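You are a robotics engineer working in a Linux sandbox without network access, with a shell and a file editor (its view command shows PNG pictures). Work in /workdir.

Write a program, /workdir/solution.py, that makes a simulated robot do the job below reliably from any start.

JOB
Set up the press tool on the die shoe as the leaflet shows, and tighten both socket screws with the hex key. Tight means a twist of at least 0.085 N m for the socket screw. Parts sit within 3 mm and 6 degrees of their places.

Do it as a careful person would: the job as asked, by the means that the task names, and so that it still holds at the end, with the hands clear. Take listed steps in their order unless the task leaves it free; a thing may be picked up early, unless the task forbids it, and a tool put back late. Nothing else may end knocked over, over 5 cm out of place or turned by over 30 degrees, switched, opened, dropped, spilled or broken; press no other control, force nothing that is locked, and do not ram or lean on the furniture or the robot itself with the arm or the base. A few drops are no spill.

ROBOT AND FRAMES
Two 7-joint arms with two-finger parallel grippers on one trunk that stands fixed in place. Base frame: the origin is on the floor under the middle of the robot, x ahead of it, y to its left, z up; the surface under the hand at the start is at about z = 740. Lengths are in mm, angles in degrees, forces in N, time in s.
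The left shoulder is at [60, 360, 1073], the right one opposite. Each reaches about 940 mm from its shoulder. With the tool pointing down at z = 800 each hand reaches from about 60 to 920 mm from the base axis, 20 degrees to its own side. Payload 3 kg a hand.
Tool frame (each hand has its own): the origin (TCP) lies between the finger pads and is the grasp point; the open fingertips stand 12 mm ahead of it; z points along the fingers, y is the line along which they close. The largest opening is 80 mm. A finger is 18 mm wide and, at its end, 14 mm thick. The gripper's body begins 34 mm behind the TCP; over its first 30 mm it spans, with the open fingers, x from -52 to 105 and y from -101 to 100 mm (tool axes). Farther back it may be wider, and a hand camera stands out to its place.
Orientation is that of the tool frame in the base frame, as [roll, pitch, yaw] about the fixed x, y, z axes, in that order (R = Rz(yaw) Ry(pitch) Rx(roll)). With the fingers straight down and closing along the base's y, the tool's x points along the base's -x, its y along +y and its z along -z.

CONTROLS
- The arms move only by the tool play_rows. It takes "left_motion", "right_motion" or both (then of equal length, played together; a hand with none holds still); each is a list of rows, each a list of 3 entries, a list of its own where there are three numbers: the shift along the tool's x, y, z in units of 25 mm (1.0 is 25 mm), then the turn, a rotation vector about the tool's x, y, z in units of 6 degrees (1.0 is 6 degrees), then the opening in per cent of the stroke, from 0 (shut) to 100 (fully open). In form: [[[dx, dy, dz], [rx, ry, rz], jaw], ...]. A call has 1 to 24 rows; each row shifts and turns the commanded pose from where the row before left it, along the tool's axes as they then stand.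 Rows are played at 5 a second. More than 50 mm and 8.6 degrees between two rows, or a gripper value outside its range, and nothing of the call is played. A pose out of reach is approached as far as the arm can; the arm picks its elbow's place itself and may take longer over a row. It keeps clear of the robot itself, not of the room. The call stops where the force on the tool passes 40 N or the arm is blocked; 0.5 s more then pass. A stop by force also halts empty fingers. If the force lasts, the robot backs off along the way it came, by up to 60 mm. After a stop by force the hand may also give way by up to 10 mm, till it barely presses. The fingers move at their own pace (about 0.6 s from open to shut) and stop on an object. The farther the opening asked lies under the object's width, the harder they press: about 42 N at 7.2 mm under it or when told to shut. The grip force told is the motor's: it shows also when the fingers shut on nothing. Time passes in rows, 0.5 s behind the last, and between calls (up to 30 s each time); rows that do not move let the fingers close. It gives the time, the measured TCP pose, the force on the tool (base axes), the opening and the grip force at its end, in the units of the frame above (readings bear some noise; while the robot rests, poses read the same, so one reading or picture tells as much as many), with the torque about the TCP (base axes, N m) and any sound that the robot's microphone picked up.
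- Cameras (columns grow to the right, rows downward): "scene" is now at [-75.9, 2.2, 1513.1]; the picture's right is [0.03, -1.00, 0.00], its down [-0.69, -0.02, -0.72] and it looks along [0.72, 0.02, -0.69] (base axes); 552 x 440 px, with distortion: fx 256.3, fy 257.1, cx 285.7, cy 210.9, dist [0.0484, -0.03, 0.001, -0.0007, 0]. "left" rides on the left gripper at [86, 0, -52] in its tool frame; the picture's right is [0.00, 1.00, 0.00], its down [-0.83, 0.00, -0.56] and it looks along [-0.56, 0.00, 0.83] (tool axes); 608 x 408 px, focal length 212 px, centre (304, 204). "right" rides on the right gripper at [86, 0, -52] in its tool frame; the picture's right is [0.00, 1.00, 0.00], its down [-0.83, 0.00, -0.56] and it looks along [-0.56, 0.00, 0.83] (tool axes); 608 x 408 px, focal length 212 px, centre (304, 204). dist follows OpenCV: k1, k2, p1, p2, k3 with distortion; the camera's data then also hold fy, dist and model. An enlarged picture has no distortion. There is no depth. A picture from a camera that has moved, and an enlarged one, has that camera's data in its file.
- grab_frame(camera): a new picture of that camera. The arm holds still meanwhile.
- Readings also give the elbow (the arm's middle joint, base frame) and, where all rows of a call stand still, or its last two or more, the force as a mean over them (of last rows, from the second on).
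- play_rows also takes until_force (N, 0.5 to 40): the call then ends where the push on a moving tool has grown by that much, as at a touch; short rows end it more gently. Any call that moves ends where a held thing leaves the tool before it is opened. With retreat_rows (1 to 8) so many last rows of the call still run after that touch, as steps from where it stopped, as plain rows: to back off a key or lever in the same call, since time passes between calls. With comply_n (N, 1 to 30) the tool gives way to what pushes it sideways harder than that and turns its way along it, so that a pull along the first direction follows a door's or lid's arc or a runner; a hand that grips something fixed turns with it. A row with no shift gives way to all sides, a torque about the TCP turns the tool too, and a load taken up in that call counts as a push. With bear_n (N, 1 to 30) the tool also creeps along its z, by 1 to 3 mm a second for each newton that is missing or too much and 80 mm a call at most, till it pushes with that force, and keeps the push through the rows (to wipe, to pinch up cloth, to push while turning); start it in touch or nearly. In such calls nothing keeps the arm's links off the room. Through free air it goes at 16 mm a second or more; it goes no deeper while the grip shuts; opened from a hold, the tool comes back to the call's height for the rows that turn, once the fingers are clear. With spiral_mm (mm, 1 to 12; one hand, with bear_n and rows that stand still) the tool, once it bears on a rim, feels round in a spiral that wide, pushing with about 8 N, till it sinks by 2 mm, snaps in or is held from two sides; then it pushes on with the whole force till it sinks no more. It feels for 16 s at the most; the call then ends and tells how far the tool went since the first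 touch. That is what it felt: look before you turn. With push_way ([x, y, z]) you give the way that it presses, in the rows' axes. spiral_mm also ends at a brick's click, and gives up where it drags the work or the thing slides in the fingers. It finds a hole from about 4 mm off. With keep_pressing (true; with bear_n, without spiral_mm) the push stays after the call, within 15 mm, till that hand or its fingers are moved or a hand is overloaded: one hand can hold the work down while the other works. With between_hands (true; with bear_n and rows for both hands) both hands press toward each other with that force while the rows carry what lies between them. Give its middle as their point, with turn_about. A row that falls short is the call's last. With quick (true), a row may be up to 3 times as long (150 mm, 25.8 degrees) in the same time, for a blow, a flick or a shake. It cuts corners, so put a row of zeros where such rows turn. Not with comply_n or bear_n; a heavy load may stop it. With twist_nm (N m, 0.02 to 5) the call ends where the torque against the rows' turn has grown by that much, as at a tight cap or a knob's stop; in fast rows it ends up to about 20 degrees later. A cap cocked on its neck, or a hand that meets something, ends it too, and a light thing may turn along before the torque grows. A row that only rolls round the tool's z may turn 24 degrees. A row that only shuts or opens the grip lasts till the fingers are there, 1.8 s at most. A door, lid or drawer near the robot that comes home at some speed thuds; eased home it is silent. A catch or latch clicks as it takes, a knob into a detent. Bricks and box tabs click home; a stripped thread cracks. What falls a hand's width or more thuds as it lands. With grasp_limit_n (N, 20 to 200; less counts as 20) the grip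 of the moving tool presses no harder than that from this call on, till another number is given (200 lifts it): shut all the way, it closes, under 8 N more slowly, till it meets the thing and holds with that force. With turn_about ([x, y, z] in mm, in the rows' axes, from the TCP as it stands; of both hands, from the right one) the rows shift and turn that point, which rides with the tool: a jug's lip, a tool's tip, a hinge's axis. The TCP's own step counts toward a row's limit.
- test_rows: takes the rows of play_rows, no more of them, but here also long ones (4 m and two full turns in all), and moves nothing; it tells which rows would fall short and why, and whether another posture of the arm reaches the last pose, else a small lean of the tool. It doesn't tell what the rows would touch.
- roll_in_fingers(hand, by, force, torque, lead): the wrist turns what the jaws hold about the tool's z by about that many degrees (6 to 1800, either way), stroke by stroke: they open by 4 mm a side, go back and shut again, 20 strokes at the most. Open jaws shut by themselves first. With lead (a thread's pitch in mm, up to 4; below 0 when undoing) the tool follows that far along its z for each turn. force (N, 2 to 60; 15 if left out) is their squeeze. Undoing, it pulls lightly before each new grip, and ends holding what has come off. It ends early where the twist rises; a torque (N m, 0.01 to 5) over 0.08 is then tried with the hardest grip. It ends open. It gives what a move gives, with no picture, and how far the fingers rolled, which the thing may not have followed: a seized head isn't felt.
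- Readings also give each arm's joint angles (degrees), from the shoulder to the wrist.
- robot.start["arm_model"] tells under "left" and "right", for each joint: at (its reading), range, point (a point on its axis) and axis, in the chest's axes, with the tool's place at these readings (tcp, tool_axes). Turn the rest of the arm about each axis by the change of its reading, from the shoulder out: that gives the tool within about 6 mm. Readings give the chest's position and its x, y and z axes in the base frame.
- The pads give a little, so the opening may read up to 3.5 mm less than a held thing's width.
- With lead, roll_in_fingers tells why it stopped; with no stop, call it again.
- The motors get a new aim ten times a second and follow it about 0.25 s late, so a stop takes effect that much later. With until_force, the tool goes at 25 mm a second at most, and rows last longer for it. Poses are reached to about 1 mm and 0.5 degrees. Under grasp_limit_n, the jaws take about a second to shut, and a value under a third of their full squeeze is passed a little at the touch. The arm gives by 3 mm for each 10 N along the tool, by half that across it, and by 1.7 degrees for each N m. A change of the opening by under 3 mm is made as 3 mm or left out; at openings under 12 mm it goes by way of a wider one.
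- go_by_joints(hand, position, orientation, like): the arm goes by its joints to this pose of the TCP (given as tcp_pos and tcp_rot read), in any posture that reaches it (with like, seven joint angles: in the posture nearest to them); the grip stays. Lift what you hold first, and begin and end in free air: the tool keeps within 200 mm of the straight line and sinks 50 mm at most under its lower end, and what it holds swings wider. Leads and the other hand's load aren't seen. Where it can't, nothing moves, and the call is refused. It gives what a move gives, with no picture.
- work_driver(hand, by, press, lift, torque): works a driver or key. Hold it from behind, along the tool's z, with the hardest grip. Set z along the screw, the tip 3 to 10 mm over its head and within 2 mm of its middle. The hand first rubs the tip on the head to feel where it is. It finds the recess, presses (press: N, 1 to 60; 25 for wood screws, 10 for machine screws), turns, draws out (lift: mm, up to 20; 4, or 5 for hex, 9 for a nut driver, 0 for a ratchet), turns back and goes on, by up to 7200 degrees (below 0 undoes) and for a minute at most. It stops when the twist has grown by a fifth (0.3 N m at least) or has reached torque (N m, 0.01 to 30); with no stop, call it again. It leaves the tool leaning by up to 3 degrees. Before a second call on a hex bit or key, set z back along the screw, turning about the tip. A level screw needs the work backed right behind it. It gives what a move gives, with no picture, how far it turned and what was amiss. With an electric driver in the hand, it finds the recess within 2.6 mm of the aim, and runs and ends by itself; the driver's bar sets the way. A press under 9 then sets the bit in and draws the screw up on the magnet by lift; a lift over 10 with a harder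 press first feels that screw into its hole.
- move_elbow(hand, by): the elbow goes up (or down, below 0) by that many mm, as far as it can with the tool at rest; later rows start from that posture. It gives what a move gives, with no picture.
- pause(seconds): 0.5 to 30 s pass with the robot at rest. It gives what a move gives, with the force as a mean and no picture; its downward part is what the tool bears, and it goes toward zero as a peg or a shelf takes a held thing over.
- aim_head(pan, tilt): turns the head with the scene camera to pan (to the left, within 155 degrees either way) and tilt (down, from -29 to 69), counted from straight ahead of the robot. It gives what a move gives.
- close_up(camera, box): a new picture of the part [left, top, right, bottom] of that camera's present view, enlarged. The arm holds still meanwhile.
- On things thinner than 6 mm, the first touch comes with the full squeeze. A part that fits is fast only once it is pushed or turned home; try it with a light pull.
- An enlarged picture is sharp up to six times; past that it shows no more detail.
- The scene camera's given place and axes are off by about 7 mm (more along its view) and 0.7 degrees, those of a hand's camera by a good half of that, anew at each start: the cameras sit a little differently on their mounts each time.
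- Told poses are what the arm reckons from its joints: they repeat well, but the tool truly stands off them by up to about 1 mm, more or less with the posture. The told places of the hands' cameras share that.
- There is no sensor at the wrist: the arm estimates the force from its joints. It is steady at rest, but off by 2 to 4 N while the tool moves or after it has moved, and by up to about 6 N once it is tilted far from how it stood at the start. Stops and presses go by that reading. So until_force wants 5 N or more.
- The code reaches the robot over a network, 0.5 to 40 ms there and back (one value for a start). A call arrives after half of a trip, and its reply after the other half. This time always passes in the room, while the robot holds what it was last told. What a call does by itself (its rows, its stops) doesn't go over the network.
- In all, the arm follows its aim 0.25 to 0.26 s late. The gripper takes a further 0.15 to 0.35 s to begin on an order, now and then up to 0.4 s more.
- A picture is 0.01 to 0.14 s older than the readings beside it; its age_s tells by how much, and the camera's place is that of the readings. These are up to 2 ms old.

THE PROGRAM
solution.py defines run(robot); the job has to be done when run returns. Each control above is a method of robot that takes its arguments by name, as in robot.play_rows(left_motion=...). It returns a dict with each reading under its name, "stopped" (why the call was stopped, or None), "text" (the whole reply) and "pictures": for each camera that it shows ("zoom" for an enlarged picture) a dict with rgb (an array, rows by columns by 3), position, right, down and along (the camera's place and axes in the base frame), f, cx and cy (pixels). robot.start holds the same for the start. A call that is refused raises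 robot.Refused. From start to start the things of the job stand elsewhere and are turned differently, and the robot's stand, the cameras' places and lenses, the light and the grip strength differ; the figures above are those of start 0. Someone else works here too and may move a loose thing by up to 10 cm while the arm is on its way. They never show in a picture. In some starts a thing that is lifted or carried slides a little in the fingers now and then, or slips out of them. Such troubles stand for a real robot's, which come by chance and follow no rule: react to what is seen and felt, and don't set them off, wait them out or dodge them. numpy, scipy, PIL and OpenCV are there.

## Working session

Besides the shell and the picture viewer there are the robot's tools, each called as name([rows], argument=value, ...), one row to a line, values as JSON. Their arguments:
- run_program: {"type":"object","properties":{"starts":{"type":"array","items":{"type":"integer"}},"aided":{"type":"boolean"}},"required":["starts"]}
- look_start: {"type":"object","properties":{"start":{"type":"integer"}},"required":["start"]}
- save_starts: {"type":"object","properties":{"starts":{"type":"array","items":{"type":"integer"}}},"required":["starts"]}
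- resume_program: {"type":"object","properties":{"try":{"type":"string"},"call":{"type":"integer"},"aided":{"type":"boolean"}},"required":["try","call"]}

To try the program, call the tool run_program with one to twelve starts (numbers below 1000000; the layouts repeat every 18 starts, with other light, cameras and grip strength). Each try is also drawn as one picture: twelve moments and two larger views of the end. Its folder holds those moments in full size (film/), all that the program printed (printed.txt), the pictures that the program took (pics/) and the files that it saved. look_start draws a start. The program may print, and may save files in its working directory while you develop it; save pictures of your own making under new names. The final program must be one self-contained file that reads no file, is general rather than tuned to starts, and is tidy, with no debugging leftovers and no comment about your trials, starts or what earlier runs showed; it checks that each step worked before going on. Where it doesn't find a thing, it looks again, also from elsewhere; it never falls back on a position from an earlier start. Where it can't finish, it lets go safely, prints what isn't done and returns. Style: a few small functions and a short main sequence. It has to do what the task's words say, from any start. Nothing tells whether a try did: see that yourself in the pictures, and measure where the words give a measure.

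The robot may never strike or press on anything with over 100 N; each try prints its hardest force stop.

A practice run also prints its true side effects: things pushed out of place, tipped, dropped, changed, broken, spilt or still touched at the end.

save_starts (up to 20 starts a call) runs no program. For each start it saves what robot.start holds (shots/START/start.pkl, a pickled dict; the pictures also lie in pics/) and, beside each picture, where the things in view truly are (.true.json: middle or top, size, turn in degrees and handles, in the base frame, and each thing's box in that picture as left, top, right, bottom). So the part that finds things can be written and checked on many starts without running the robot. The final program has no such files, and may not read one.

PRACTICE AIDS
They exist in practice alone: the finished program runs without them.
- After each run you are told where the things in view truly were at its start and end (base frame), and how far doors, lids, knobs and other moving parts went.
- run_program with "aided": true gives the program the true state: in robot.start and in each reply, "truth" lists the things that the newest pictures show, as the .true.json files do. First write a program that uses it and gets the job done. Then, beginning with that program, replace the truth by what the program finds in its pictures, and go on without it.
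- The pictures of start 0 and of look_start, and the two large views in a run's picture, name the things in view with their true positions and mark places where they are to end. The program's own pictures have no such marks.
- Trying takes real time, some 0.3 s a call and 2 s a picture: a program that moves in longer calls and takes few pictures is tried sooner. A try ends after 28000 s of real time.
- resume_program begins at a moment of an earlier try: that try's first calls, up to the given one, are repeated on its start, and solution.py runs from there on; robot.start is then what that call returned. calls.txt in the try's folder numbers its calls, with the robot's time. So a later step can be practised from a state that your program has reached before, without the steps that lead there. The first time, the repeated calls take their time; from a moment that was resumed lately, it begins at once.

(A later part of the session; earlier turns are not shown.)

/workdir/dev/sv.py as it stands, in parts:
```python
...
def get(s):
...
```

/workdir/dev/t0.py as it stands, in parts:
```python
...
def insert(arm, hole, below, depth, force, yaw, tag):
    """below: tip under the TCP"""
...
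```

```bash
cd /workdir; cat dev/core.py; cat dev/eye.py
```

```text
import cv2
import numpy as np
import pickle
from scipy import ndimage
from scipy.optimize import least_squares
from scipy.spatial.transform import Rotation
np.set_printoptions(precision=2, suppress=True, linewidth=200)

UP = np.array([0., 0., 1.])
MOUNT = np.array([86.4, 0., -52.])
MOUNT_AXES = np.array([[0., 1., 0.], [-.8266, 0., -.5628], [-.5628, 0., .8266]]).T


def turn(vector):
    return Rotation.from_rotvec(vector, degrees=True).as_matrix()


def down(yaw=0., tilt=0.):
    return turn([0, 0, yaw]) @ turn([0, -tilt, 0]) @ np.diag([-1., 1., -1.])


class View:
    def __init__(self, rgb, pos, axes, f, centre):
        self.rgb, self.pos, self.axes, self.f, self.centre = rgb, pos, axes, f, np.array(centre)

    def project(self, points):
        q = (np.asarray(points) - self.pos) @ self.axes
        return self.centre + self.f * q[..., :2] / np.maximum(q[..., 2:], 1.)

    def on_plane(self, uv, z):
        uv = (np.asarray(uv, float) - self.centre) / self.f
        ray = np.concatenate([uv, np.ones_like(uv[..., :1])], -1) @ self.axes.T
        return self.pos + ray * (z - self.pos[2]) / ray[..., 2:]

    def sample(self, points):
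        uv = (self.project(points) - .5).astype(np.float32)
        return cv2.remap(self.rgb.astype(np.float32), uv[..., 0], uv[..., 1], cv2.INTER_LINEAR)


def grid(centre, half, res):
    hx, hy = np.round(np.broadcast_to(half, 2) / res).astype(int)
    x, y = np.mgrid[-hx:hx + 1, -hy:hy + 1] * res
    return np.stack([centre[0] + x, centre[1] + y, np.full(x.shape, float(centre[2]))], -1)


def fit_rim(view, centre, radius, span=1.5, sign=1):
    centre = np.array(centre, float)
    a = np.linspace(0, 2 * np.pi, 90, endpoint=False)
    out = np.stack([np.cos(a), np.sin(a), 0 * a], 1)
    for _ in range(3):
        radii = radius + np.arange(-span, span, .04)
        slope = ndimage.gaussian_filter1d(view.sample(centre + out[:, None] * radii[:, None]), 4, axis=1, order=1)
        edge = radii[(sign * slope.mean(2) if sign else np.linalg.norm(slope, axis=2)).argmax(1)]
        fit = least_squares(lambda x: out[:, :2] @ x[:2] + x[2] - edge, [0, 0, radius], loss='cauchy', f_scale=.1)
        centre[:2] += fit.x[:2]
        radius, span = fit.x[2], max(.6, span * .6)
    return centre, radius, np.mean(abs(fit.fun) < .2)


def match_holes(view, centre, holes, search, res=.25):
    holes = np.array(holes, float)
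    half = (abs(holes[:, :2]) + holes[:, 2:] + 2).max(0)
    xy = grid([0, 0, 0], half, res)
    rings = [np.hypot(xy[..., 0] - x, xy[..., 1] - y) - r for x, y, r in holes]
    kernel = sum(d * np.exp(-2 * d * d) for d in rings).astype(np.float32)
    score = cv2.matchTemplate(view.sample(grid(centre, half + search, res)).mean(2), kernel, cv2.TM_CCORR)
    ij = np.array(np.unravel_index(score.argmax(), score.shape)) - (np.array(score.shape) - 1) / 2
    return np.r_[centre[:2] + ij * res, centre[2]]


class Arm:
    def __init__(self, robot, side):
        self.robot, self.side = robot, side
        self.mount, self.twist = MOUNT.copy(), np.eye(3)
        self.read(robot.start)
        self.jaw, self.yaw = min(80., self.width), self.angles()[0]

    def read(self, reply):
        self.reply = reply
        self.pos = np.array(reply[self.side + '_tcp_pos'], float)
        self.rot = Rotation.from_euler('xyz', reply[self.side + '_tcp_rot'], degrees=True).as_matrix()
        self.force = np.array(reply[self.side + '_contact_force'], float)
        self.width = reply[self.side + '_gripper_width']
        self.stopped = reply['stopped']

    def play(self, rows, **options):
        self.read(self.robot.play_rows(**{self.side + '_motion': rows}, **options))
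        return not self.stopped

    def still(self, count):
        return [[[0, 0, 0], [0, 0, 0], self.jaw / .8]] * count

    def angles(self):
        middle = 45. if self.side == 'right' else -45.
        yaw = (np.degrees(np.arctan2(-self.rot[0, 1], self.rot[1, 1])) - middle + 180) % 360 - 180 + middle
        z = turn([0, 0, -yaw]) @ self.rot[:, 2]
        return np.array([yaw, np.degrees(np.arctan2(z[0], -z[2]))])

    def rows(self, goal, angles, step):
        pos, rot, first = self.pos.copy(), self.rot, self.angles()
        count = int(max(1, np.ceil(np.linalg.norm(goal - pos) / step), np.ceil(np.linalg.norm(angles - first) / 7.5)))
        rows = []
        for i in range(count):
            shift = np.round(rot.T @ (goal - pos) / (count - i), 1)
            aim = down(*(first + (angles - first) * (i + 1) / count))
            spin = np.round(Rotation.from_matrix(rot.T @ aim).as_rotvec(degrees=True), 1)
            pos, rot = pos + rot @ shift, rot @ turn(spin)
            rows.append([(shift / 25).tolist(), (spin / 6).tolist(), self.jaw / .8])
        return rows

    def move(self, goal, yaw=None, tilt=0., step=35., settle=2, **options):
        self.yaw = self.yaw if yaw is None else yaw
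        rows = self.rows(np.array(goal, float), np.array([self.yaw, tilt]), step) + self.still(settle)
        return all(self.play(rows[i:i + 24], **options) for i in range(0, len(rows), 24))

    def travel(self, goal, yaw, height=925.):
        if self.pos[2] < height - 3:
            self.move([*self.pos[:2], height], settle=0)
        self.move([*goal[:2], max(height, goal[2])], yaw, settle=0)
        self.move(goal)

    def grip(self, width, **options):
        self.jaw = float(width)
        self.play(self.still(2), **options)

    def camera(self):
        return View(None, self.pos + self.rot @ self.mount, self.rot @ MOUNT_AXES @ self.twist, 212.1, [304, 204])

    def look(self, centre=None, half=20.):
        if centre is None:
            rep = self.robot.grab_frame(camera=self.side); pic = rep['pictures'][self.side]
        else:
            corners = np.array(centre) + np.array(half) * (np.indices((2, 2, 2)).reshape(3, -1).T * 2 - 1)
            uv = np.clip(self.camera().project(corners), 0, [608, 408])
            box = np.r_[np.floor(uv.min(0)), np.ceil(uv.max(0))].astype(int).tolist()
            rep = self.robot.close_up(camera=self.side, box=box); pic = rep['pictures']['zoom']
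        axes = np.stack([pic['right'], pic['down'], pic['along']], 1)
        view = View(pic['rgb'], self.pos + self.rot @ self.mount, axes @ self.twist, pic['f'], [pic['cx'], pic['cy']])
        view.tp, view.tR, view.truth = self.pos, self.rot, rep.get('truth', [])
        return view

    def show(s, tag=''):
        r = s.reply
        print(tag, 'p', *s.pos, 'r', *r[s.side+'_tcp_rot'], 'F', *s.force, 'w', s.width, 'STOP' if s.stopped else '')
    def tail(s):
        print('   >>', s.reply['text'].split('head pan')[1].split('\n',1)[1:])


SHOE_HOLES = np.array([[0, 58, 6.15], [0, 26, 8.7], [0, 0, 11.2], [0, -26, 8.7], [0, -58, 6.15], [40, 45, 4.2], [40, -45, 4.2]])


def calibrate(arm, shoe):
    shots = []
    side = 1 if arm.side == 'right' else -1
    for x, y, z, yaw in (-20, 40, 150, 0), (0, 0, 110, -70), (10, -30, 80, 0), (-35, 0, 130, 90), (20, 0, 70, 90):
        arm.move(shoe + [x, y * side, z], yaw * side)
        shots.append((arm.look(shoe + [15, 0, 0], [35, 72, 0]), arm.rot))
    def fixed(x): return [View(v.rgb, v.pos + rot @ x[:3], v.axes @ turn(x[3:6]), v.f, v.centre) for v, rot in shots]
    def misses(x):
        holes = x[6:9] + np.c_[SHOE_HOLES[:, :2], np.zeros(7)] @ turn([0, 0, x[9]]).T
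        return np.ravel([(v.on_plane(uv, x[8]) - holes)[:, :2] for v, uv in zip(fixed(x), seen)])
    x = np.r_[np.zeros(6), shoe, 0]
    for _ in range(3):
        seen = []
        for v in fixed(x):
            mid = match_holes(v, shoe, SHOE_HOLES, 10)
            seen.append(v.project([fit_rim(v, mid + [a, b, 0], r)[0] for a, b, r in SHOE_HOLES]))
        x = least_squares(lambda x: np.r_[misses(x), (x[8] - shoe[2]) * 3], x, loss='soft_l1', f_scale=.3).x
    print('cal', arm.side, x, 'rms %.2f' % misses(x).std())
    arm.mount, arm.twist = arm.mount + x[:3], turn(x[3:6])
    return x[6:9]


def clearance(tcp, yaw, opening, obstacles):
    w = opening / 2
    boxes = np.array([[-9, 9, w + 15, -12], [-11, 11, w + 27, 10], [-25, 25, 103, 33], [-52, -25, 17, 45], [70, 112, 15, 30], [25, 85, 8, 66]])
    o = np.array(obstacles, float)
    x, y, _ = ((o[:, :3] - tcp) @ down(yaw)).T[:, :, None]
    gap = np.hypot(np.maximum(0, np.maximum(boxes[:, 0] - x, x - boxes[:, 1])), np.maximum(0, abs(y) - boxes[:, 2])) - o[:, 3:]
    return np.maximum(gap, tcp[2] + boxes[:, 3] - o[:, 2:3]).min()


def free_yaw(tcp, opening, obstacles):
    return max(range(-90, 186, 5), key=lambda yaw: min(clearance(tcp, yaw, opening, obstacles), 10) - abs(yaw - 90) / 100)
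import cv2
import numpy as np
from scipy import ndimage
from scipy.optimize import least_squares
from scipy.spatial.transform import Rotation

UP = np.array([0., 0., 1.])
TINTS = {'wood': (0, 0, 0), 'shade': (0, 0, -.5), 'steel': (-.13, .23, .1), 'black': (-.1, .2, -1.1), 'blue': (-.41, .58, -.2),
         'gold': (0, -.55, .25), 'orange': (.25, -.32, 0), 'red': (.69, .15, -.55)}


def unit(v):
    return v / np.maximum(np.linalg.norm(v, axis=-1, keepdims=True), 1e-9)


def axis_of(pose):
    yaw, pitch = np.radians(pose[..., 3]), np.radians(pose[..., 4])
    return np.stack([np.cos(pitch) * np.cos(yaw), np.cos(pitch) * np.sin(yaw), np.sin(pitch)], -1)


def circle(radius, count):
    a = (np.arange(count) + .5) * 2 * np.pi / count
    return radius * np.cos(a), radius * np.sin(a), -np.sin(a), np.cos(a)


class Shape:
    """Edge points (along, across, facing), their tangents, and the end (+1, -1, 0 for any) from which each is seen."""

    def __init__(self, length, round):
        self.length, self.round, self.edges = length, round, np.zeros((0, 7), np.float32)

    def add(self, *columns):
        self.edges = np.vstack([self.edges, np.stack(np.broadcast_arrays(*columns), 1)]).astype(np.float32)


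def turned(profile, bore=0, shown=np.inf):
    """profile: (depth under the top, radius)."""
    length = profile[-1][0]
    shape = Shape(length, True)
    for (d0, r0), (d1, r1) in zip(profile, profile[1:]):
        d = np.arange(d0 + .75, min(d1, shown), max(1.5, length / 30))
        for side in (-1, 1) if d1 - d0 > 2 else ():
            shape.add(length / 2 - d, side * np.interp(d, [d0, d1], [r0, r1]), 0, 1, side * (r0 - r1) / (d1 - d0), 0, 0)
    rims = [(d, r, 1 if d < 2 else -1, True) for d, r in profile] + [(0, bore, 1, False), (length, bore, -1, False)]
    for d, r, end, outer in rims:
        if r and d <= shown and r >= max([q for e, q in profile if e == d]) * outer:
            y, z, ty, tz = circle(r, int(4 * r) // 2 * 2 + 4)
            keep = (z > 0) | (d < 2) | (d > length - 2)
            shape.add(length / 2 - d, y[keep], z[keep], 0, ty[keep], tz[keep], np.where((z[keep] > 0) & outer, 0, end))
    return shape


def flat(length, width, holes, rim=True):
    shape = Shape(length, False)
    for x, y, r in holes:
        cx, cy, tx, ty = circle(r, int(3 * r))
        shape.add(x + cx, y + cy, 0, tx, ty, 0, 0)
    for side in (-1, 1) if rim else ():
        shape.add(np.arange(5 - length / 2, length / 2 - 4, 6), side * width / 2, 0, 1, 0, 0, 0)
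        shape.add(side * length / 2, np.arange(5 - width / 2, width / 2 - 4, 2), 0, 0, 1, 0, 0)
    return shape


class View:
    def __init__(self, rgb, pos, axes, f, centre):
        self.rgb, self.pos, self.axes, self.f, self.centre, self.cache = rgb, pos, axes, f, np.array(centre), {}

    def project(self, points):
        q = (np.asarray(points) - self.pos) @ self.axes
        return self.centre + self.f * q[..., :2] / np.maximum(q[..., 2:], 1.)

    def edges(self, shrink):
        if shrink not in self.cache:
            image = cv2.resize(np.log(self.rgb + 20., dtype=np.float32), None, fx=1 / shrink, fy=1 / shrink, interpolation=cv2.INTER_AREA)
            image = cv2.GaussianBlur(image, (0, 0), SIG)
            g = cv2.Sobel(image, -1, 1, 0, scale=1 / 8) + 1j * cv2.Sobel(image, -1, 0, 1, scale=1 / 8)
            field = (g * g).sum(2) / (ndimage.maximum_filter((abs(g) ** 2).sum(2), MAXF) + FLOOR ** 2)
            self.cache[shrink] = np.dstack([field.real, field.imag, np.ones(field.shape)]).astype(np.float32)
        return self.cache[shrink]

    def colour(self, name):
        if 'labels' not in self.cache:
            l = np.log(cv2.GaussianBlur(self.rgb, (0, 0), .8) + 8., dtype=np.float32) - np.log(np.median(self.rgb, (0, 1)) + 8.)
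            tint = np.dstack([l[..., 0] - l[..., 1], l[..., 2] - l[..., 1], l[..., 1]])
            self.cache['labels'] = np.argmin([np.linalg.norm((tint - t) * [1, 1, .3], axis=2) for t in TINTS.values()], 0)
        mask = self.cache['labels'] == list(TINTS).index(name)
        return np.dstack([mask, np.ones(mask.shape)]).astype(np.float32)

SIG, MAXF, FLOOR = .8, 3, .04

def lookup(image, uv):
    return cv2.remap(image, (uv - .5).astype(np.float32), None, cv2.INTER_LINEAR)


def score(views, shape, poses, grain):
    """How well the outline at each pose lies on the pictures' edges, from 0 to 1."""
    total = seen = wanted = 0
    along = axis_of(poses)
    for view in views:
        eye = view.pos - poses[:, :3]
        across = unit(np.cross(eye if shape.round else UP, along))
        frame = (np.stack([along, across, np.cross(along, across)], 1) @ view.axes).astype(np.float32)
        p = shape.edges[:, :3] @ frame - (eye @ view.axes).astype(np.float32)[:, None]
        t = shape.edges[:, 3:6] @ frame
        uv = p[..., :2] / np.maximum(p[..., 2:], 1)
        tx, ty = t[..., 0] - uv[..., 0] * t[..., 2], t[..., 1] - uv[..., 1] * t[..., 2]
        shrink = 2 ** max(0, round(2 * np.log2(grain * view.f / np.linalg.norm(eye[0]))) / 2)
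        field = lookup(view.edges(shrink), (uv * view.f + view.centre) / shrink)
        match = (field[..., 0] * (ty * ty - tx * tx) - field[..., 1] * 2 * tx * ty) / (tx * tx + ty * ty + 1e-9)
        visible = shape.edges[:, 6] * (eye * along).sum(1, keepdims=True) >= 0
        total, seen, wanted = total + (match * visible).sum(1), seen + (field[..., 2] * visible).sum(1), wanted + visible.sum(1)
    return total / np.maximum(seen, .6 * wanted)


def fit(views, shape, pose, spans, fine=.3):
    """The best pose within the spans (mm and degrees) round a guess, and its score."""
    rng = np.random.default_rng(0)
    spans = np.array(spans, float)
    per_mm = np.r_[1, 1, 1, [115 / shape.length] * 2] * (spans > 0)
    grain = np.clip(shape.length / 30, 1.2, 3)
    count = int(np.clip(np.prod(2 * spans[spans > 0] / per_mm[spans > 0] / grain + 1), 150, 6000))
    poses = pose + rng.uniform(-1, 1, (count, 5)) * spans
    for step in np.geomspace(grain, fine / 4, 9):
        scores = score(views, shape, poses, max(step, fine))
        best = poses[np.argsort(-scores)[:12]]
        poses = np.vstack([best, np.repeat(best, 4 * np.count_nonzero(spans), 0)])
        poses[12:] += rng.normal(0, .7 * step, poses[12:].shape) * per_mm
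    return best[0], scores.max()


def blobs(views, colour, centre, half, heights, size, count):
    """Places that show the colour, and their surroundings less so, in all views."""
    x, y, z = np.meshgrid(*(np.arange(c - h, c + h, 1.5) for c, h in zip(centre, half)), heights, indexing='ij')
    points = np.stack([x, y, z], -1)
    hits = sum(lookup(v.colour(colour), v.project(points.reshape(len(x), -1, 3))) for v in views)
    share = (hits[..., 0] / np.maximum(hits[..., 1], min(2, len(views)))).reshape(x.shape) ** 2
    blur = lambda s: ndimage.gaussian_filter(share, (s / 1.5, s / 1.5, 0))
    blob = blur(size / 4) - blur(size)
    peaks = np.argwhere((blob == ndimage.maximum_filter(blob, (int(size), int(size), 9))) & (blob > .05))
    peaks = sorted(map(tuple, peaks), key=lambda p: -blob[p])[:count]
    return [(points[p], blob[p]) for p in peaks]
```

```bash
cd /workdir; cat dev/a1.py; cat dev/ev1.py; cat dev/sv.py; cat dev/lg.py
```

```text
LOG=[]
def shot(arm,tag,*a):
    v=arm.look(*a); d=dict(v.__dict__); d['rgb']=cv2.imencode('.png',v.rgb)[1]; d['tag']=tag; d['w']=arm.width; LOG.append(d); return v
def near(v,name,p):
    c=[t for t in v.truth if t['name']==name]
    return min(c,key=lambda t:np.linalg.norm(np.array(t['centre'])-p)) if c else None
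def held(arm,name,tag,length):
    v=shot(arm,tag+' '+name,arm.pos+[0,0,10-length/2],[20,20,length/2+12]); t=near(v,name,arm.pos)
    print('  ',tag,'t',arm.reply['t'],'w',arm.width,t and (arm.rot.T@(t['centre']-arm.pos)).round(1),t and t['tilt'])
    return arm.width>4
KIND={'small die button':(17,24,7.5),'large die button':(22,24,7.5),'gauge pin':(8,38,12),'guide pillar':(12,110,18),'die spring':(22,30,9),'small punch':(13,52,8),'large punch':(18,52,8),'socket screw':(10,30,7)}
def survey(R,S,T):
    C=S+[-38,-235,25]; seen={}
    for yaw in (-90,0,90,180):
        R.move(C+turn([0,0,yaw])@[-25,0,200],yaw); v=shot(R,'survey',C,[170,135,10])
        for t in v.truth:
            if t['name'] in KIND and t['centre'][1]<S[1]-85: seen[(t['name'],tuple(t['centre']))]=t
    T[:]=list(seen.values())
def top(t): return np.array(t['centre'][:2]+[t['foot_top_z'][1]])
def do(R,S,S0,T,name,xy,mouth,end,force):
    d,length,hold=KIND[name]; err=S-S0
    for attempt in range(3):
        c=[t for t in T if t['name']==name and t['tilt']<10]
        if not c: print('MISSING',name,[(t['centre'],t['tilt']) for t in T if t['name']==name]); return
        t=c[0]; T.remove(t); p=top(t)+err; tcp=p+[0,0,12-hold]
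        ob=[[*top(u),KIND[u['name']][0]/2] for u in T]+[[*(S0+[79+x,-333,80]),8] for x in (-30,-15,0,15,30)]
        yaw=free_yaw(tcp,d+12,ob); R.jaw=d+12; R.travel(p+[0,0,45],yaw)
        u=near(shot(R,'hover '+name,p-[0,0,8],d/2+10),name,p)
        print(name,'t',R.reply['t'],'yaw',yaw,'clear %.0f'%clearance(tcp,yaw,d+12,ob))
        if not u or np.linalg.norm(top(u)-top(t))>1.5:
            u=near(shot(R,'moved '+name),name,p); print('MOVED',t['centre'],u and (u['centre'],u['tilt'])); R.move([*R.pos[:2],930]); survey(R,S,T); continue
        if not R.move(tcp,step=6,until_force=8): R.show('BUMP')
        R.grip(0); off=R.pos[2]-p[2]; w=R.width
        if w<4: print('EMPTY'); R.jaw=30; R.move([*R.pos[:2],930]); survey(R,S,T); continue
        R.move(R.pos+[0,0,30],step=7)
        if held(R,name,'lift',length):
            hole=S+[*xy,mouth]; below=length+off
            R.travel(hole+[0,0,below+9],90,height=max(900,870+below)); R.move(hole+[0,0,below+4])
            if held(R,name,'over',length): break
        print('DROPPED',name); R.jaw=30; R.move([*R.pos[:2],960]); shot(R,'dropped'); survey(R,S,T)
    else: return
    goal=S[2]+end+off+(8 if name=='die spring' else -1)
    R.move([*hole[:2],goal],step=4,settle=0,until_force=6); o='   in %.1f'%(R.pos[2]-off-S[2]-end)
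    if name!='die spring':
        R.play(R.still(10),bear_n=min(force,14),comply_n=2); o+=' bear %.1f'%(R.pos[2]-off-S[2]-end)
    R.grip(d+10); z=R.pos[2]
    if force>10:
        R.move([*hole[:2],z+hold+5]); R.grip(0); R.move([*hole[:2],S[2]+end+10],step=4,settle=0,until_force=6); o+=' touch %.1f'%(R.pos[2]-12.6-S[2]-end)
        R.play(R.still(10),bear_n=force,comply_n=2); o+=' push %.1f'%(R.pos[2]-12.6-S[2]-end)
    R.move([*R.pos[:2],max(z+40,900 if name=='die spring' else 0)]); u=near(shot(R,'done '+name,S+[*xy,end-5],20),name,S+[*xy,end-length/2])
    print(o,'true',u and ((top(u)-S0-[*xy,end]).round(0),u['tilt']))
def plate(L,S,S0,name,guess,end,dy):
    L.jaw=60; c=S0+guess; err=S-S0; print(name,'t',L.reply['t'])
    for attempt in range(3):
        L.travel(c+[0,dy,90],-90); t=near(shot(L,'hover '+name,c,[60,100,0]),name,c) or near(shot(L,'hover '+name),name,c)
        c2=np.r_[t['centre'][:2],t['foot_top_z'][0]]
        if np.linalg.norm(c2-c)>4: print('MOVED',c,c2,t['yaw'],t['tilt']); c=c2; continue
        c=c2; L.move(c+err+[0,dy,10],(t['yaw']+180)%180-180,step=8,until_force=8); L.grip(0); below=L.pos[2]-c[2]
        L.move(L.pos+[0,0,30],step=7); held(L,name,'lift',10)
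        L.travel(S+[0,dy,87+below+8],-90,height=900); L.move(S+[0,dy,87+below+4])
        if held(L,name,'over',10): break
        print('DROPPED',name); L.jaw=60; shot(L,'dropped'); return
    shot(L,'over full '+name)
    L.move(S+[0,dy,end+below-3],step=5,settle=0,until_force=8); o='   in %.1f'%(L.pos[2]-below-S[2]-end)
    L.play(L.still(10),bear_n=6,comply_n=2); o+=' bear %.1f'%(L.pos[2]-below-S[2]-end)
    L.grip(56); L.move([*L.pos[:2],925]); u=near(shot(L,'done '+name,S+[0,0,end],[30,75,10]),name,S)
    print(o,'true',u and (np.r_[u['centre'][:2],u['foot_top_z'][0]]-S0-[0,0,end],u['tilt'])); L.move([520,400,1000],-45)
def screws(R,S,S0):
    K=S+[79,-333,74]; name='t-handle hex key'
    R.jaw=30; R.travel(K+[0,0,60],0); shot(R,'hover key',K-[0,0,35],[40,20,45]); R.move(K,step=6,until_force=8); R.grip(0); R.move(K+[0,0,40],step=7); held(R,name,'lift',110)
    z=[S[2]+181]*2; tight=[0,0]; o=''
    for k in range(28):
        i=int(np.argmax(z)) if not any(tight) else 1-i
        P=np.r_[S[:2]+[0,(41,-41)[i]],z[i]]
        R.move([*R.pos[:2],970],R.angles()[0],settle=0); R.move([*P[:2],970],200,settle=0); R.move(P+[0,0,7])
        if k%8==0 or R.width<14:
            if not held(R,name,'over',110): print('DROPPED key'); return
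        R.move(P-[0,0,12],step=3,settle=0,until_force=5); o+=' %d:%.1f'%(i,R.pos[2]-S[2])
        ok=R.play([[[0,0,0],[0,0,2],0]]*20,bear_n=5,twist_nm=.3); z[i]=R.pos[2]; o+='>%.1f'%(z[i]-S[2])
        if not ok:
            tight[i]+=1; o+='T%.0f'%R.angles()[0]; R.play([[[0,0,0],[0,0,2/6],0]]+R.still(4),bear_n=5); o+='(%.2f)'%R.reply['right_ft_torque'][2]
            R.play([[[0,0,0],[0,0,-3/6],0]]+R.still(2))
        if min(tight)>=2: break
    print(o)
    R.move([*R.pos[:2],975],R.angles()[0]); shot(R,'done screws',S+[0,0,70],[15,70,15])
    R.move([*K[:2],975],0); R.move(K+[0,0,30]); R.move(K+[0,0,25]); held(R,name,'back',110)
    R.move(K,step=4,settle=0,until_force=6); print('key back %.1f'%(R.pos[2]-K[2])); R.grip(34); R.move(K+[0,0,120])
def job(robot):
    L, R = Arm(robot,'left'), Arm(robot,'right')
    for k,off in (('stripper plate',[35,-240]),('shank plate',[-50,-240]),('large punch',[77,278])):
        c=[t for t in robot.start['truth'] if t['name']==k]
        if c: S0=np.r_[np.array(c[0]['centre'][:2])+off,768.]; break
    LOG.append(dict(tag='S0',S0=S0))
    R.move([500,-400,1050],0); L.move(S0+[-20,0,220],0); SL=calibrate(L,S0); L.move([*L.pos[:2],950],settle=0); L.move([520,400,1000],-45)
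    R.move(S0+[-20,0,220],0); S=calibrate(R,S0); R.move([*R.pos[:2],950],settle=0); T=[]; survey(R,S,T)
    LOG.append(dict(tag='S',S=S,SL=SL))
    def away(): R.move([*R.pos[:2],930],settle=0); R.move(S+[-60,-300,200],90)
    for y in (26,-26): do(R,S,S0,T,'small die button',[0,y],0,10,30)
    do(R,S,S0,T,'large die button',[0,0],0,10,30)
    for y in (45,-45): do(R,S,S0,T,'gauge pin',[40,y],0,24,25)
    for y in (58,-58): do(R,S,S0,T,'guide pillar',[0,y],0,87,25)
    away(); plate(L,SL,S0,'stripper plate',[-35,240,-6],10,5)
    for y in (58,-58): do(R,S,S0,T,'die spring',[0,y],87,45,0)
    away(); plate(L,SL,S0,'punch plate',[-120,240,-6],45.4,0)
    for n,y in (('small punch',26),('small punch',-26),('large punch',0)): do(R,S,S0,T,n,[0,y],55.4,64.4,7)
    away(); plate(L,SL,S0,'shank plate',[50,240,-6],64,0)
    for y in (41,-41): do(R,S,S0,T,'socket screw',[0,y],71,83,5)
    screws(R,S,S0)
def run(robot):
    import contextlib
    with open('log.txt','w') as f, contextlib.redirect_stdout(f):
        try: job(robot)
        finally: pickle.dump(LOG,open('log.pkl','wb'))
import sys,time; sys.path.insert(0,'/workdir/dev')
import sv, eye
from eye import *
if len(sys.argv)>1: eye.SIG,eye.MAXF,eye.FLOOR=float(sys.argv[1]),int(sys.argv[2]),float(sys.argv[3])
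K={'small die button':('SB','steel',[(0,7.3),(1.2,8.5),(24,8.5)],4,24,790),'large die button':('LB','steel',[(0,9.8),(1.2,11),(24,11)],6,24,790),
'gauge pin':('pin','black',[(0,3.3),(.7,4),(37.3,4),(38,3.3)],0,17,783),'guide pillar':('pil','steel',[(0,4),(5,6),(110,6)],0,89,855),
'die spring':('spr','blue',[(0,11),(30,11)],7,30,796),'small punch':('SP','gold',[(0,6.5),(9,6.5),(9,4),(52,4)],0,31,797),'large punch':('LP','gold',[(0,9),(9,9),(9,6),(52,6)],0,31,797),
'socket screw':('scr','black',[(0,5),(6,5),(6,3),(30,3)],2.7,15,781)}
UPR={k:turned(v[2],v[3],v[4]) for k,v in K.items()}
def conv(v): return View(v.rgb,v.pos,v.axes,v.f,v.centre)
if __name__=='__main__':
  for s in (0,5,7,9,16):
    D=sv.get(s); V=[conv(v) for v in D['board']]; C=D['S']+[-38,-235,0]; t=time.time(); found=[]
    for k,(tag,col,prof,bore,shown,top) in K.items():
        for c,b in blobs(V,col,C[:2],[175,135],[top-3],2*max(r for d,r in prof),8):
            p,sc=fit(V,UPR[k],np.r_[c[:2],top-UPR[k].length/2,0,90],[4,4,0,0,0],.6); found.append((sc,k,p,b))
    found.sort(key=lambda f:-f[0]); keep=[]; o=''; nf=0
    for f in found:
        near=[q for q in keep if np.linalg.norm(q[2][:2]-f[2][:2])<14]; tag=K[f[1]][0]
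        err=min(np.linalg.norm(p[:2]-f[2][:2]+(D['S']-D['S0'])[:2]) for p in D['T'][f[1]])
        if not near:
            keep.append(f)
            if err<3.5: o+=' %s %.2f(%.1f)'%(tag,f[0],err)
            elif nf<2: o+=' FALSE:%s %.2f'%(tag,f[0]); nf+=1
        elif f[0]>near[0][0]-.12 and f[0]>.25: o+=' [%s %.2f<%s %.2f]'%(tag,f[0],K[near[0][1]][0],near[0][0])
    print(s,'%.1fs'%(time.time()-t),o)
import sys,glob; sys.path.insert(0,'/workdir/dev')
from core import *
STARTS=(0,2,3,5,7,9,12,16)
def get(s):
    D=pickle.load(open(f'/workdir/runs/019_start{s}/survey.pkl','rb'))
    for k in ('first','board','plates'): D[k]=[View(**v) for v in D[k]]
    S0=D['S0']; T={}
    for t in D['truth']: T.setdefault(t['name'],[]).append(np.array(t['centre'][:2]+[t['foot_top_z'][1]]))
    T['socket screw']=[S0+[1,-278,13],S0+[1,-333,13]]; T['key']=[S0+[79,-333,79]]; T['shoe']=[S0]
    T['shank plate'][0][2]=769
    D['T']=T
    return D
import sys; sys.path.insert(0,'/workdir/dev')
from core import *
def log(run):
    L=pickle.load(open(f'/workdir/runs/{run}/log.pkl','rb')); out=[]
    for d in L:
        if 'rgb' in d:
            v=View(cv2.imdecode(d['rgb'],1),d['pos'],d['axes'],d['f'],d['centre']); v.__dict__.update({k:x for k,x in d.items() if k not in ('rgb',)}); out.append(v)
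    return out,{k:x for d in L if 'rgb' not in d for k,x in d.items()}
def sheet(views,cols=4,w=300,out='/tmp/m.png'):
    ims=[]
    for i,v in views:
        im=cv2.rotate(v.rgb[:,:,::-1],cv2.ROTATE_180); s=w/max(im.shape[:2]); im=cv2.resize(im,None,fx=s,fy=s,interpolation=cv2.INTER_AREA)
        cv2.putText(im,'%d %s'%(i,v.tag),(2,12),0,.42,(0,255,255),1); ims.append(im)
    h=max(i.shape[0] for i in ims); M=np.zeros((h*((len(ims)+cols-1)//cols),w*cols,3),np.uint8)
    for k,im in enumerate(ims): M[k//cols*h:k//cols*h+im.shape[0],k%cols*w:k%cols*w+im.shape[1]]=im
    cv2.imwrite(out,M)
if __name__=='__main__':
    V,_=log(sys.argv[1])
    if len(sys.argv)==2: print(' | '.join('%d %s'%(i,v.tag) for i,v in enumerate(V)))
    else: sheet([(int(i),V[int(i)]) for i in sys.argv[2:]])
```

View /workdir/start0/pics/000_scene.png

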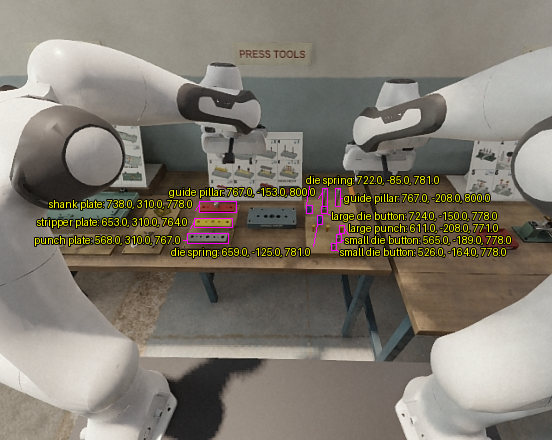

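```bash
cd /workdir; ls runs | tail -30; ls runs/020_start2; python3 dev/lg.py 020_start2; python3 dev/ev1.py; cat shots/0/pics/000_scene.true.json | head -c 2500
```

```text
002_start0
003_start4
004_start0
005_start0
006_start0
007_start0
008_start0
009_start1
010_start1
011_start1
012_start1
013_start1
014_start1
015_start1
016_start1
017_start1
018_start1
019_start0
019_start12
019_start16
019_start2
019_start3
019_start5
019_start7
019_start9
020_start2
020_start3
021_start3
022_start3
calls.txt
film
film.png
log.pkl
log.txt
pics
printed.txt
solution.py
0 survey | 1 survey | 2 survey | 3 survey | 4 hover small die button | 5 lift small die button | 6 over small die button | 7 done small die button | 8 hover small die button | 9 lift small die button | 10 over small die button | 11 dropped | 12 survey | 13 survey | 14 survey | 15 survey | 16 hover large die button | 17 lift large die button | 18 over large die button | 19 done large die button | 20 hover gauge pin | 21 lift gauge pin | 22 over gauge pin | 23 done gauge pin | 24 hover gauge pin | 25 lift gauge pin | 26 over gauge pin | 27 dropped | 28 survey | 29 survey | 30 survey | 31 survey | 32 hover guide pillar | 33 lift guide pillar | 34 over guide pillar | 35 done guide pillar | 36 hover guide pillar | 37 lift guide pillar | 38 over guide pillar | 39 done guide pillar | 40 hover stripper plate | 41 lift stripper plate | 42 over stripper plate | 43 over full stripper plate | 44 done stripper plate | 45 hover die spring | 46 lift die spring | 47 over die spring | 48 done die spring | 49 hover die spring | 50 lift die spring | 51 over die spring | 52 done die spring | 53 hover punch plate | 54 lift punch plate | 55 over punch plate | 56 over full punch plate | 57 done punch plate | 58 hover small punch | 59 lift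 small punch | 60 over small punch | 61 done small punch | 62 hover small punch | 63 lift small punch | 64 over small punch | 65 done small punch | 66 hover large punch | 67 lift large punch | 68 over large punch | 69 done large punch | 70 hover shank plate | 71 lift shank plate | 72 over shank plate | 73 over full shank plate | 74 done shank plate | 75 hover socket screw | 76 lift socket screw | 77 over socket screw | 78 done socket screw | 79 hover key | 80 lift t-handle hex key | 81 over t-handle hex key | 82 over t-handle hex key | 83 over t-handle hex key | 84 over t-handle hex key | 85 done screws | 86 back t-handle hex key
0 1.4s  spr 0.55(0.6) spr 0.52(0.4) pin 0.51(0.5) pin 0.50(0.7) FALSE:pin 0.49 pil 0.49(0.3) SB 0.48(0.5) SB 0.46(0.2) FALSE:pin 0.46 [scr 0.45<pin 0.49] pil 0.44(0.5) [scr 0.44<pin 0.46] LP 0.43(0.3) SP 0.43(0.2) SP 0.41(0.1)
5 1.3s  SB 0.55(0.3) spr 0.54(0.3) LB 0.53(0.6) pin 0.51(0.1) pin 0.49(0.2) spr 0.48(0.5) pil 0.47(0.1) scr 0.45(0.1) pil 0.44(0.2) FALSE:pin 0.44 [scr 0.43<pin 0.44] [pin 0.42<scr 0.45] LP 0.41(0.2) SP 0.39(0.2) SP 0.38(0.5) FALSE:LB 0.21
7 1.4s  SB 0.52(0.8) SB 0.50(0.7) spr 0.50(0.4) LB 0.50(1.0) pin 0.49(0.5) FALSE:pin 0.49 pil 0.49(0.8) pin 0.49(0.7) spr 0.48(0.8) FALSE:pin 0.47 [scr 0.47<pin 0.47] [scr 0.46<pin 0.49] pil 0.43(0.7) LP 0.42(0.4) SP 0.41(0.4) SP 0.40(0.6)
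9 1.4s  spr 0.58(0.4) spr 0.52(0.5) SB 0.51(0.5) pil 0.50(0.4) pil 0.49(0.5) SB 0.48(0.7) FALSE:pin 0.47 FALSE:pin 0.45 [scr 0.45<pin 0.45] SP 0.43(0.3) LP 0.43(0.2) pin 0.43(0.1) pin 0.43(0.1) [scr 0.43<pin 0.47] SP 0.40(0.3)
16 1.4s  spr 0.55(0.3) spr 0.50(0.5) SB 0.50(0.7) LB 0.48(0.2) SB 0.48(0.6) FALSE:pin 0.47 pin 0.44(0.3) pil 0.44(0.6) FALSE:pin 0.43 pin 0.42(0.4) [scr 0.41<pin 0.43] pil 0.41(0.3) LP 0.40(0.3) [scr 0.39<pin 0.47] SP 0.37(0.2) SP 0.32(0.1)
{"time_s": 0.0, "things": [{"name": "large die button", "centre": [724.0, -150.0, 778.0], "size": [22.0, 22.0, 24.0], "yaw": 85.0, "tilt": 0, "foot_top_z": [766.0, 790.0], "box": [321, 206, 327, 213]}, {"name": "large punch", "centre": [611.0, -208.0, 771.0], "size": [18.0, 18.0, 52.0], "yaw": -90.0, "tilt": 0, "foot_top_z": [745.0, 797.0], "box": [339, 225, 344, 233]}, {"name": "small die button", "centre": [526.0, -164.0, 778.0], "size": [17.0, 17.0, 24.0], "yaw": -114.0, "tilt": 0, "foot_top_z": [766.0, 790.0], "box": [331, 243, 336, 250]}, {"name": "small punch", "centre": [611.0, -98.0, 771.0], "size": [13.0, 13.0, 52.0], "yaw": -90.0, "tilt": 0, "foot_top_z": [745.0, 797.0]}, {"name": "small die button", "centre": [565.0, -189.0, 778.0], "size": [17.0, 17.0, 24.0], "yaw": -142.0, "tilt": 0, "foot_top_z": [766.0, 790.0], "box": [336, 234, 341, 242]}, {"name": "small punch", "centre": [611.0, -153.0, 771.0], "size": [13.0, 13.0, 52.0], "yaw": -90.0, "tilt": 0, "foot_top_z": [745.0, 797.0]}, {"name": "guide pillar", "centre": [767.0, -153.0, 800.0], "size": [12.0, 12.0, 110.0], "yaw": -90.0, "tilt": 0, "foot_top_z": [745.0, 855.0], "box": [322, 188, 327, 206]}, {"name": "gauge pin", "centre": [533.0, -263.0, 764.0], "size": [8.0, 8.0, 38.0], "yaw": -90.0, "tilt": 0, "foot_top_z": [745.0, 783.0]}, {"name": "die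 spring", "centre": [722.0, -85.0, 781.0], "size": [22.0, 22.0, 30.0], "yaw": -91.0, "tilt": 0, "foot_top_z": [766.0, 796.0], "box": [306, 205, 312, 213]}, {"name": "guide pillar", "centre": [767.0, -208.0, 800.0], "size": [12.0, 12.0, 110.0], "yaw": -90.0, "tilt": 0, "foot_top_z": [745.0, 855.0], "box": [335, 188, 340, 206]}, {"name": "gauge pin", "centre": [611.0, -263.0, 764.0], "size": [8.0, 8.0, 38.0], "yaw": -90.0, "tilt": 0, "foot_top_z": [745.0, 783.0]}, {"name": "die spring", "centre": [659.0, -125.0, 781.0], "size": [22.0, 22.0, 30.0], "yaw": -60.0, "tilt": 0, "foot_top_z": [766.0, 796.0], "box": [317, 215, 322, 224]}, {"name": "stripper plate", "centre": [653.0, 310.0, 764.0], "size": [148.0, 44.0, 5.0], "yaw": -90.0, "tilt": 0, "foot_top_z": [762.0, 767.0], "box": [194, 218, 232, 227]}, {"name": "punch plate", "centre": [568.0, 310.0, 767.0], "size": [148.0, 44.0, 10.0], "yaw": -90.0, "tilt": 0, "foot_top_z": [762.0, 772.0], "box": [187, 233, 228, 243]}, {"name": "shank plate", "centre": [738.0, 310.0, 778.0], "size": [148.0, 44.0, 32.0], "yaw": -90.0, "tilt": 0, "foot_top_z": [762.0, 794.0], "box": [199, 201, 236, 212]}, {"name": "sock
```

```bash
cd /workdir; cat > /tmp/s.py <<'E'
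import sys; sys.path.insert(0,'/workdir/dev')
import sv, cv2, numpy as np
D=sv.get(int(sys.argv[1])); ims=[v.rgb[:,:,::-1] for v in D['board']]
print([i.shape for i in ims],[v.f for v in D['board']], D['T']['large die button'],D['S0'])
h=max(i.shape[0] for i in ims); w=max(i.shape[1] for i in ims)
M=np.zeros((2*h,2*w,3),np.uint8)
for k,i in enumerate(ims): M[k//2*h:k//2*h+i.shape[0],k%2*w:k%2*w+i.shape[1]]=i
cv2.imwrite('/tmp/m.png',M)
E
python3 /tmp/s.py 0
```

```text
[(408, 608, 3), (408, 608, 3), (408, 608, 3), (408, 608, 3)] [339.4, 361.3, 339.4, 359.3] [array([ 724., -150.,  790.])] [688.  70. 768.]
```

View /tmp/m.png

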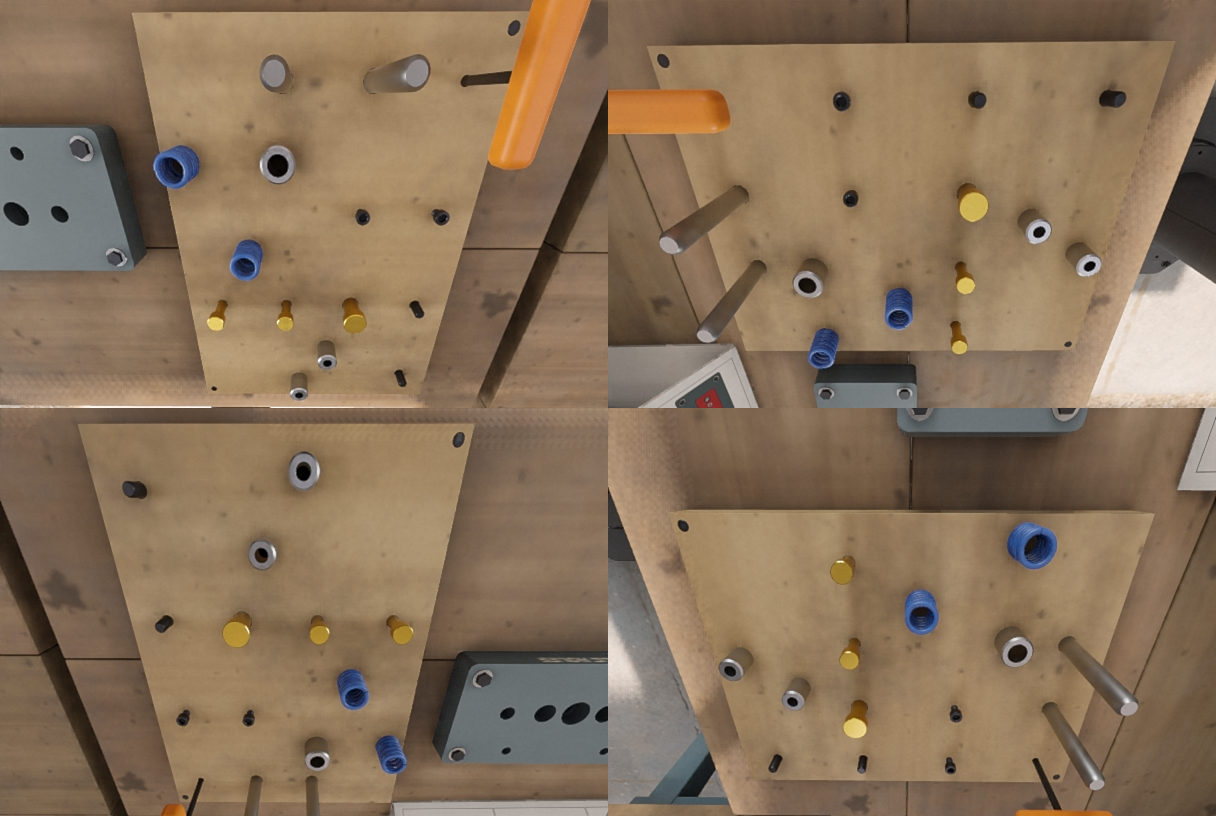

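```bash
cd /workdir; cut -c1-200 runs/020_start2/log.txt | head -90; python3 dev/lg.py 020_start2 4 5 6 7 20 21 22 32 34 45 47 58 60 75 77 79 80 81 40 41
```

```text
cal left [  2.53   1.77  -1.9    0.36  -0.33  -0.05 737.8   20.64 768.    -0.33] rms 0.08
cal right [ -5.39   5.19   4.5    0.32  -0.35  -0.01 737.95  20.29 768.     0.05] rms 0.09
small die button t 63.1 yaw 35 clear 7
   lift t 68.8 w 16.0 [ 0.1 -0.1 16.9] 0
   over t 75.3 w 16.0 [-0.6  0.7 17.2] 0
   in 11.3 bear 8.9 touch 4.2 push -7.5 true (array([0., 0., 2.]), 3)
small die button t 93.3 yaw 90 clear 24
   lift t 99.1 w 16.0 [ 0.1 -0.4 15.5] 0
   over t 105.2 w 0.0 [-51.8  -0.3  33.1] 3
DROPPED small die button
MISSING small die button [([690.0, -209.0, 774.0], 90)]
large die button t 128.2 yaw 90 clear 14
   lift t 134.0 w 20.7 [-0.4  0.3 16.7] 1
   over t 139.7 w 20.7 [-0.7 -0.1 17.1] 1
   in 11.4 bear 8.0 touch 4.4 push -7.6 true (array([0., 0., 1.]), 2)
gauge pin t 157.7 yaw 90 clear 21
   lift t 163.7 w 7.0 [ 0.1 -0.3 18.8] 1
   over t 169.6 w 7.0 [-0.2 -0.  19.8] 0
   in 88.5 bear 44.7 touch 27.4 push 9.8 true (array([  2.,  -7., -14.]), 90)
gauge pin t 188.9 yaw 90 clear 15
   lift t 194.9 w 6.6 [ 0.5  0.  18.6] 0
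   over t 200.7 w 0.0 [-0.2 -0.  37.1] 0
DROPPED gauge pin
MISSING gauge pin []
guide pillar t 223.3 yaw 90 clear 24
   lift t 229.5 w 11.3 [-0.1 -0.3 49.3] 0
   over t 235.7 w 11.3 [ 0.5  0.3 49.4] 0
   in 0.3 bear 0.2 touch -3.1 push -9.0 true (array([0., 1., 0.]), 1)
guide pillar t 252.7 yaw 90 clear 31
   lift t 258.9 w 11.3 [ 0.3 -0.3 48.3] 0
   over t 264.8 w 11.3 [ 0.1 -0.1 49.3] 0
   in -0.4 bear -0.5 touch -3.2 push -9.0 true (array([-1.,  0., 14.]), 1)
stripper plate t 21.8
   lift t 292.9 w 43.7 [-4.7  0.3  7.4] 0
   over t 298.1 w 43.7 [-5.3 -0.4  7.6] 1
   in 1.2 bear 1.1 true (array([ 0.,  0., -1.]), 2)
die spring t 314.9 yaw 120 clear 10
   lift t 321.0 w 20.7 [ 0.3  0.3 17.6] 0
   over t 326.9 w 20.7 [-0.1 -0.3 18.4] 0
   in 19.2 true (array([0., 0., 3.]), 2)
die spring t 338.4 yaw 120 clear 7
   lift t 344.3 w 20.3 [ 0.3 -0.2 17.9] 0
   over t 349.4 w 20.3 [-0.3  0.3 18.5] 0
   in 7.7 true (array([-1.,  0.,  0.]), 2)
punch plate t 311.9
   lift t 370.6 w 44.1 [0.1 0.4 4.7] 0
   over t 376.1 w 44.1 [ 0.  -0.2  5.2] 0
   in 0.8 bear 0.7 true (array([ 1. ,  1. , -1.4]), 2)
small punch t 391.2 yaw 90 clear 34
   lift t 397.0 w 11.7 [-0.6  0.4 30.6] 0
   over t 402.3 w 12.1 [-0.3  0.5 30.6] 0
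   in 1.4 bear 1.4 true (array([1., 0., 2.]), 0)
small punch t 416.5 yaw 150 clear 11
   lift t 422.3 w 12.1 [ 0.2 -0.3 29.4] 0
   over t 428.4 w 12.1 [-0.3 -0.5 30.3] 0
   in 1.1 bear 1.0 true (array([ 1.,  0., -0.]), 1)
large punch t 441.6 yaw 90 clear 29
   lift t 447.4 w 16.8 [ 0.1 -0.2 29.3] 1
   over t 453.4 w 16.8 [-0.9 -0.5 29.8] 0
   in 43.2 bear 43.2 true (array([142.,  -6., -70.]), 87)
shank plate t 388.4
   lift t 475.3 w 43.7 [ 0.6  0.3 -5.5] 0
   over t 480.8 w 43.7 [ 0.5  0.4 -6.4] 0
   in 1.4 bear 1.4 true (array([ 0.,  0., -1.]), 2)
socket screw t 495.0 yaw 90 clear 22
   lift t 500.8 w 9.0 [ 0.4  0.3 20.3] 1
   over t 507.0 w 9.0 [ 0.2 -0.1 20.1] 0
   in 3.7 bear 3.7 true (array([ 0., -1.,  2.]), 2)
MISSING socket screw []
   lift t 526.5 w 16.0 [-0.1  0.4 46.1] 0
   over t 535.4 w 16.0 None None
   over t 660.6 w 16.0 None None
   over t 788.7 w 16.0 None None
   over t 914.8 w 16.0 None None
 0:182.1>178.5 1:168.7>151.1 0:181.7>181.7 0:181.4>181.2 0:181.2>181.1 0:181.4>181.3 0:181.2>181.1 0:181.0>180.8 0:180.9>180.6 0:180.9>180.7 0:180.8>180.5 0:180.7>176.2 0:176.2>175.4 0:177.8>174.4 0:1
   back t 979.1 w 16.0 [ 3.9 -0.2 44.2] 4
key back 19.8
```

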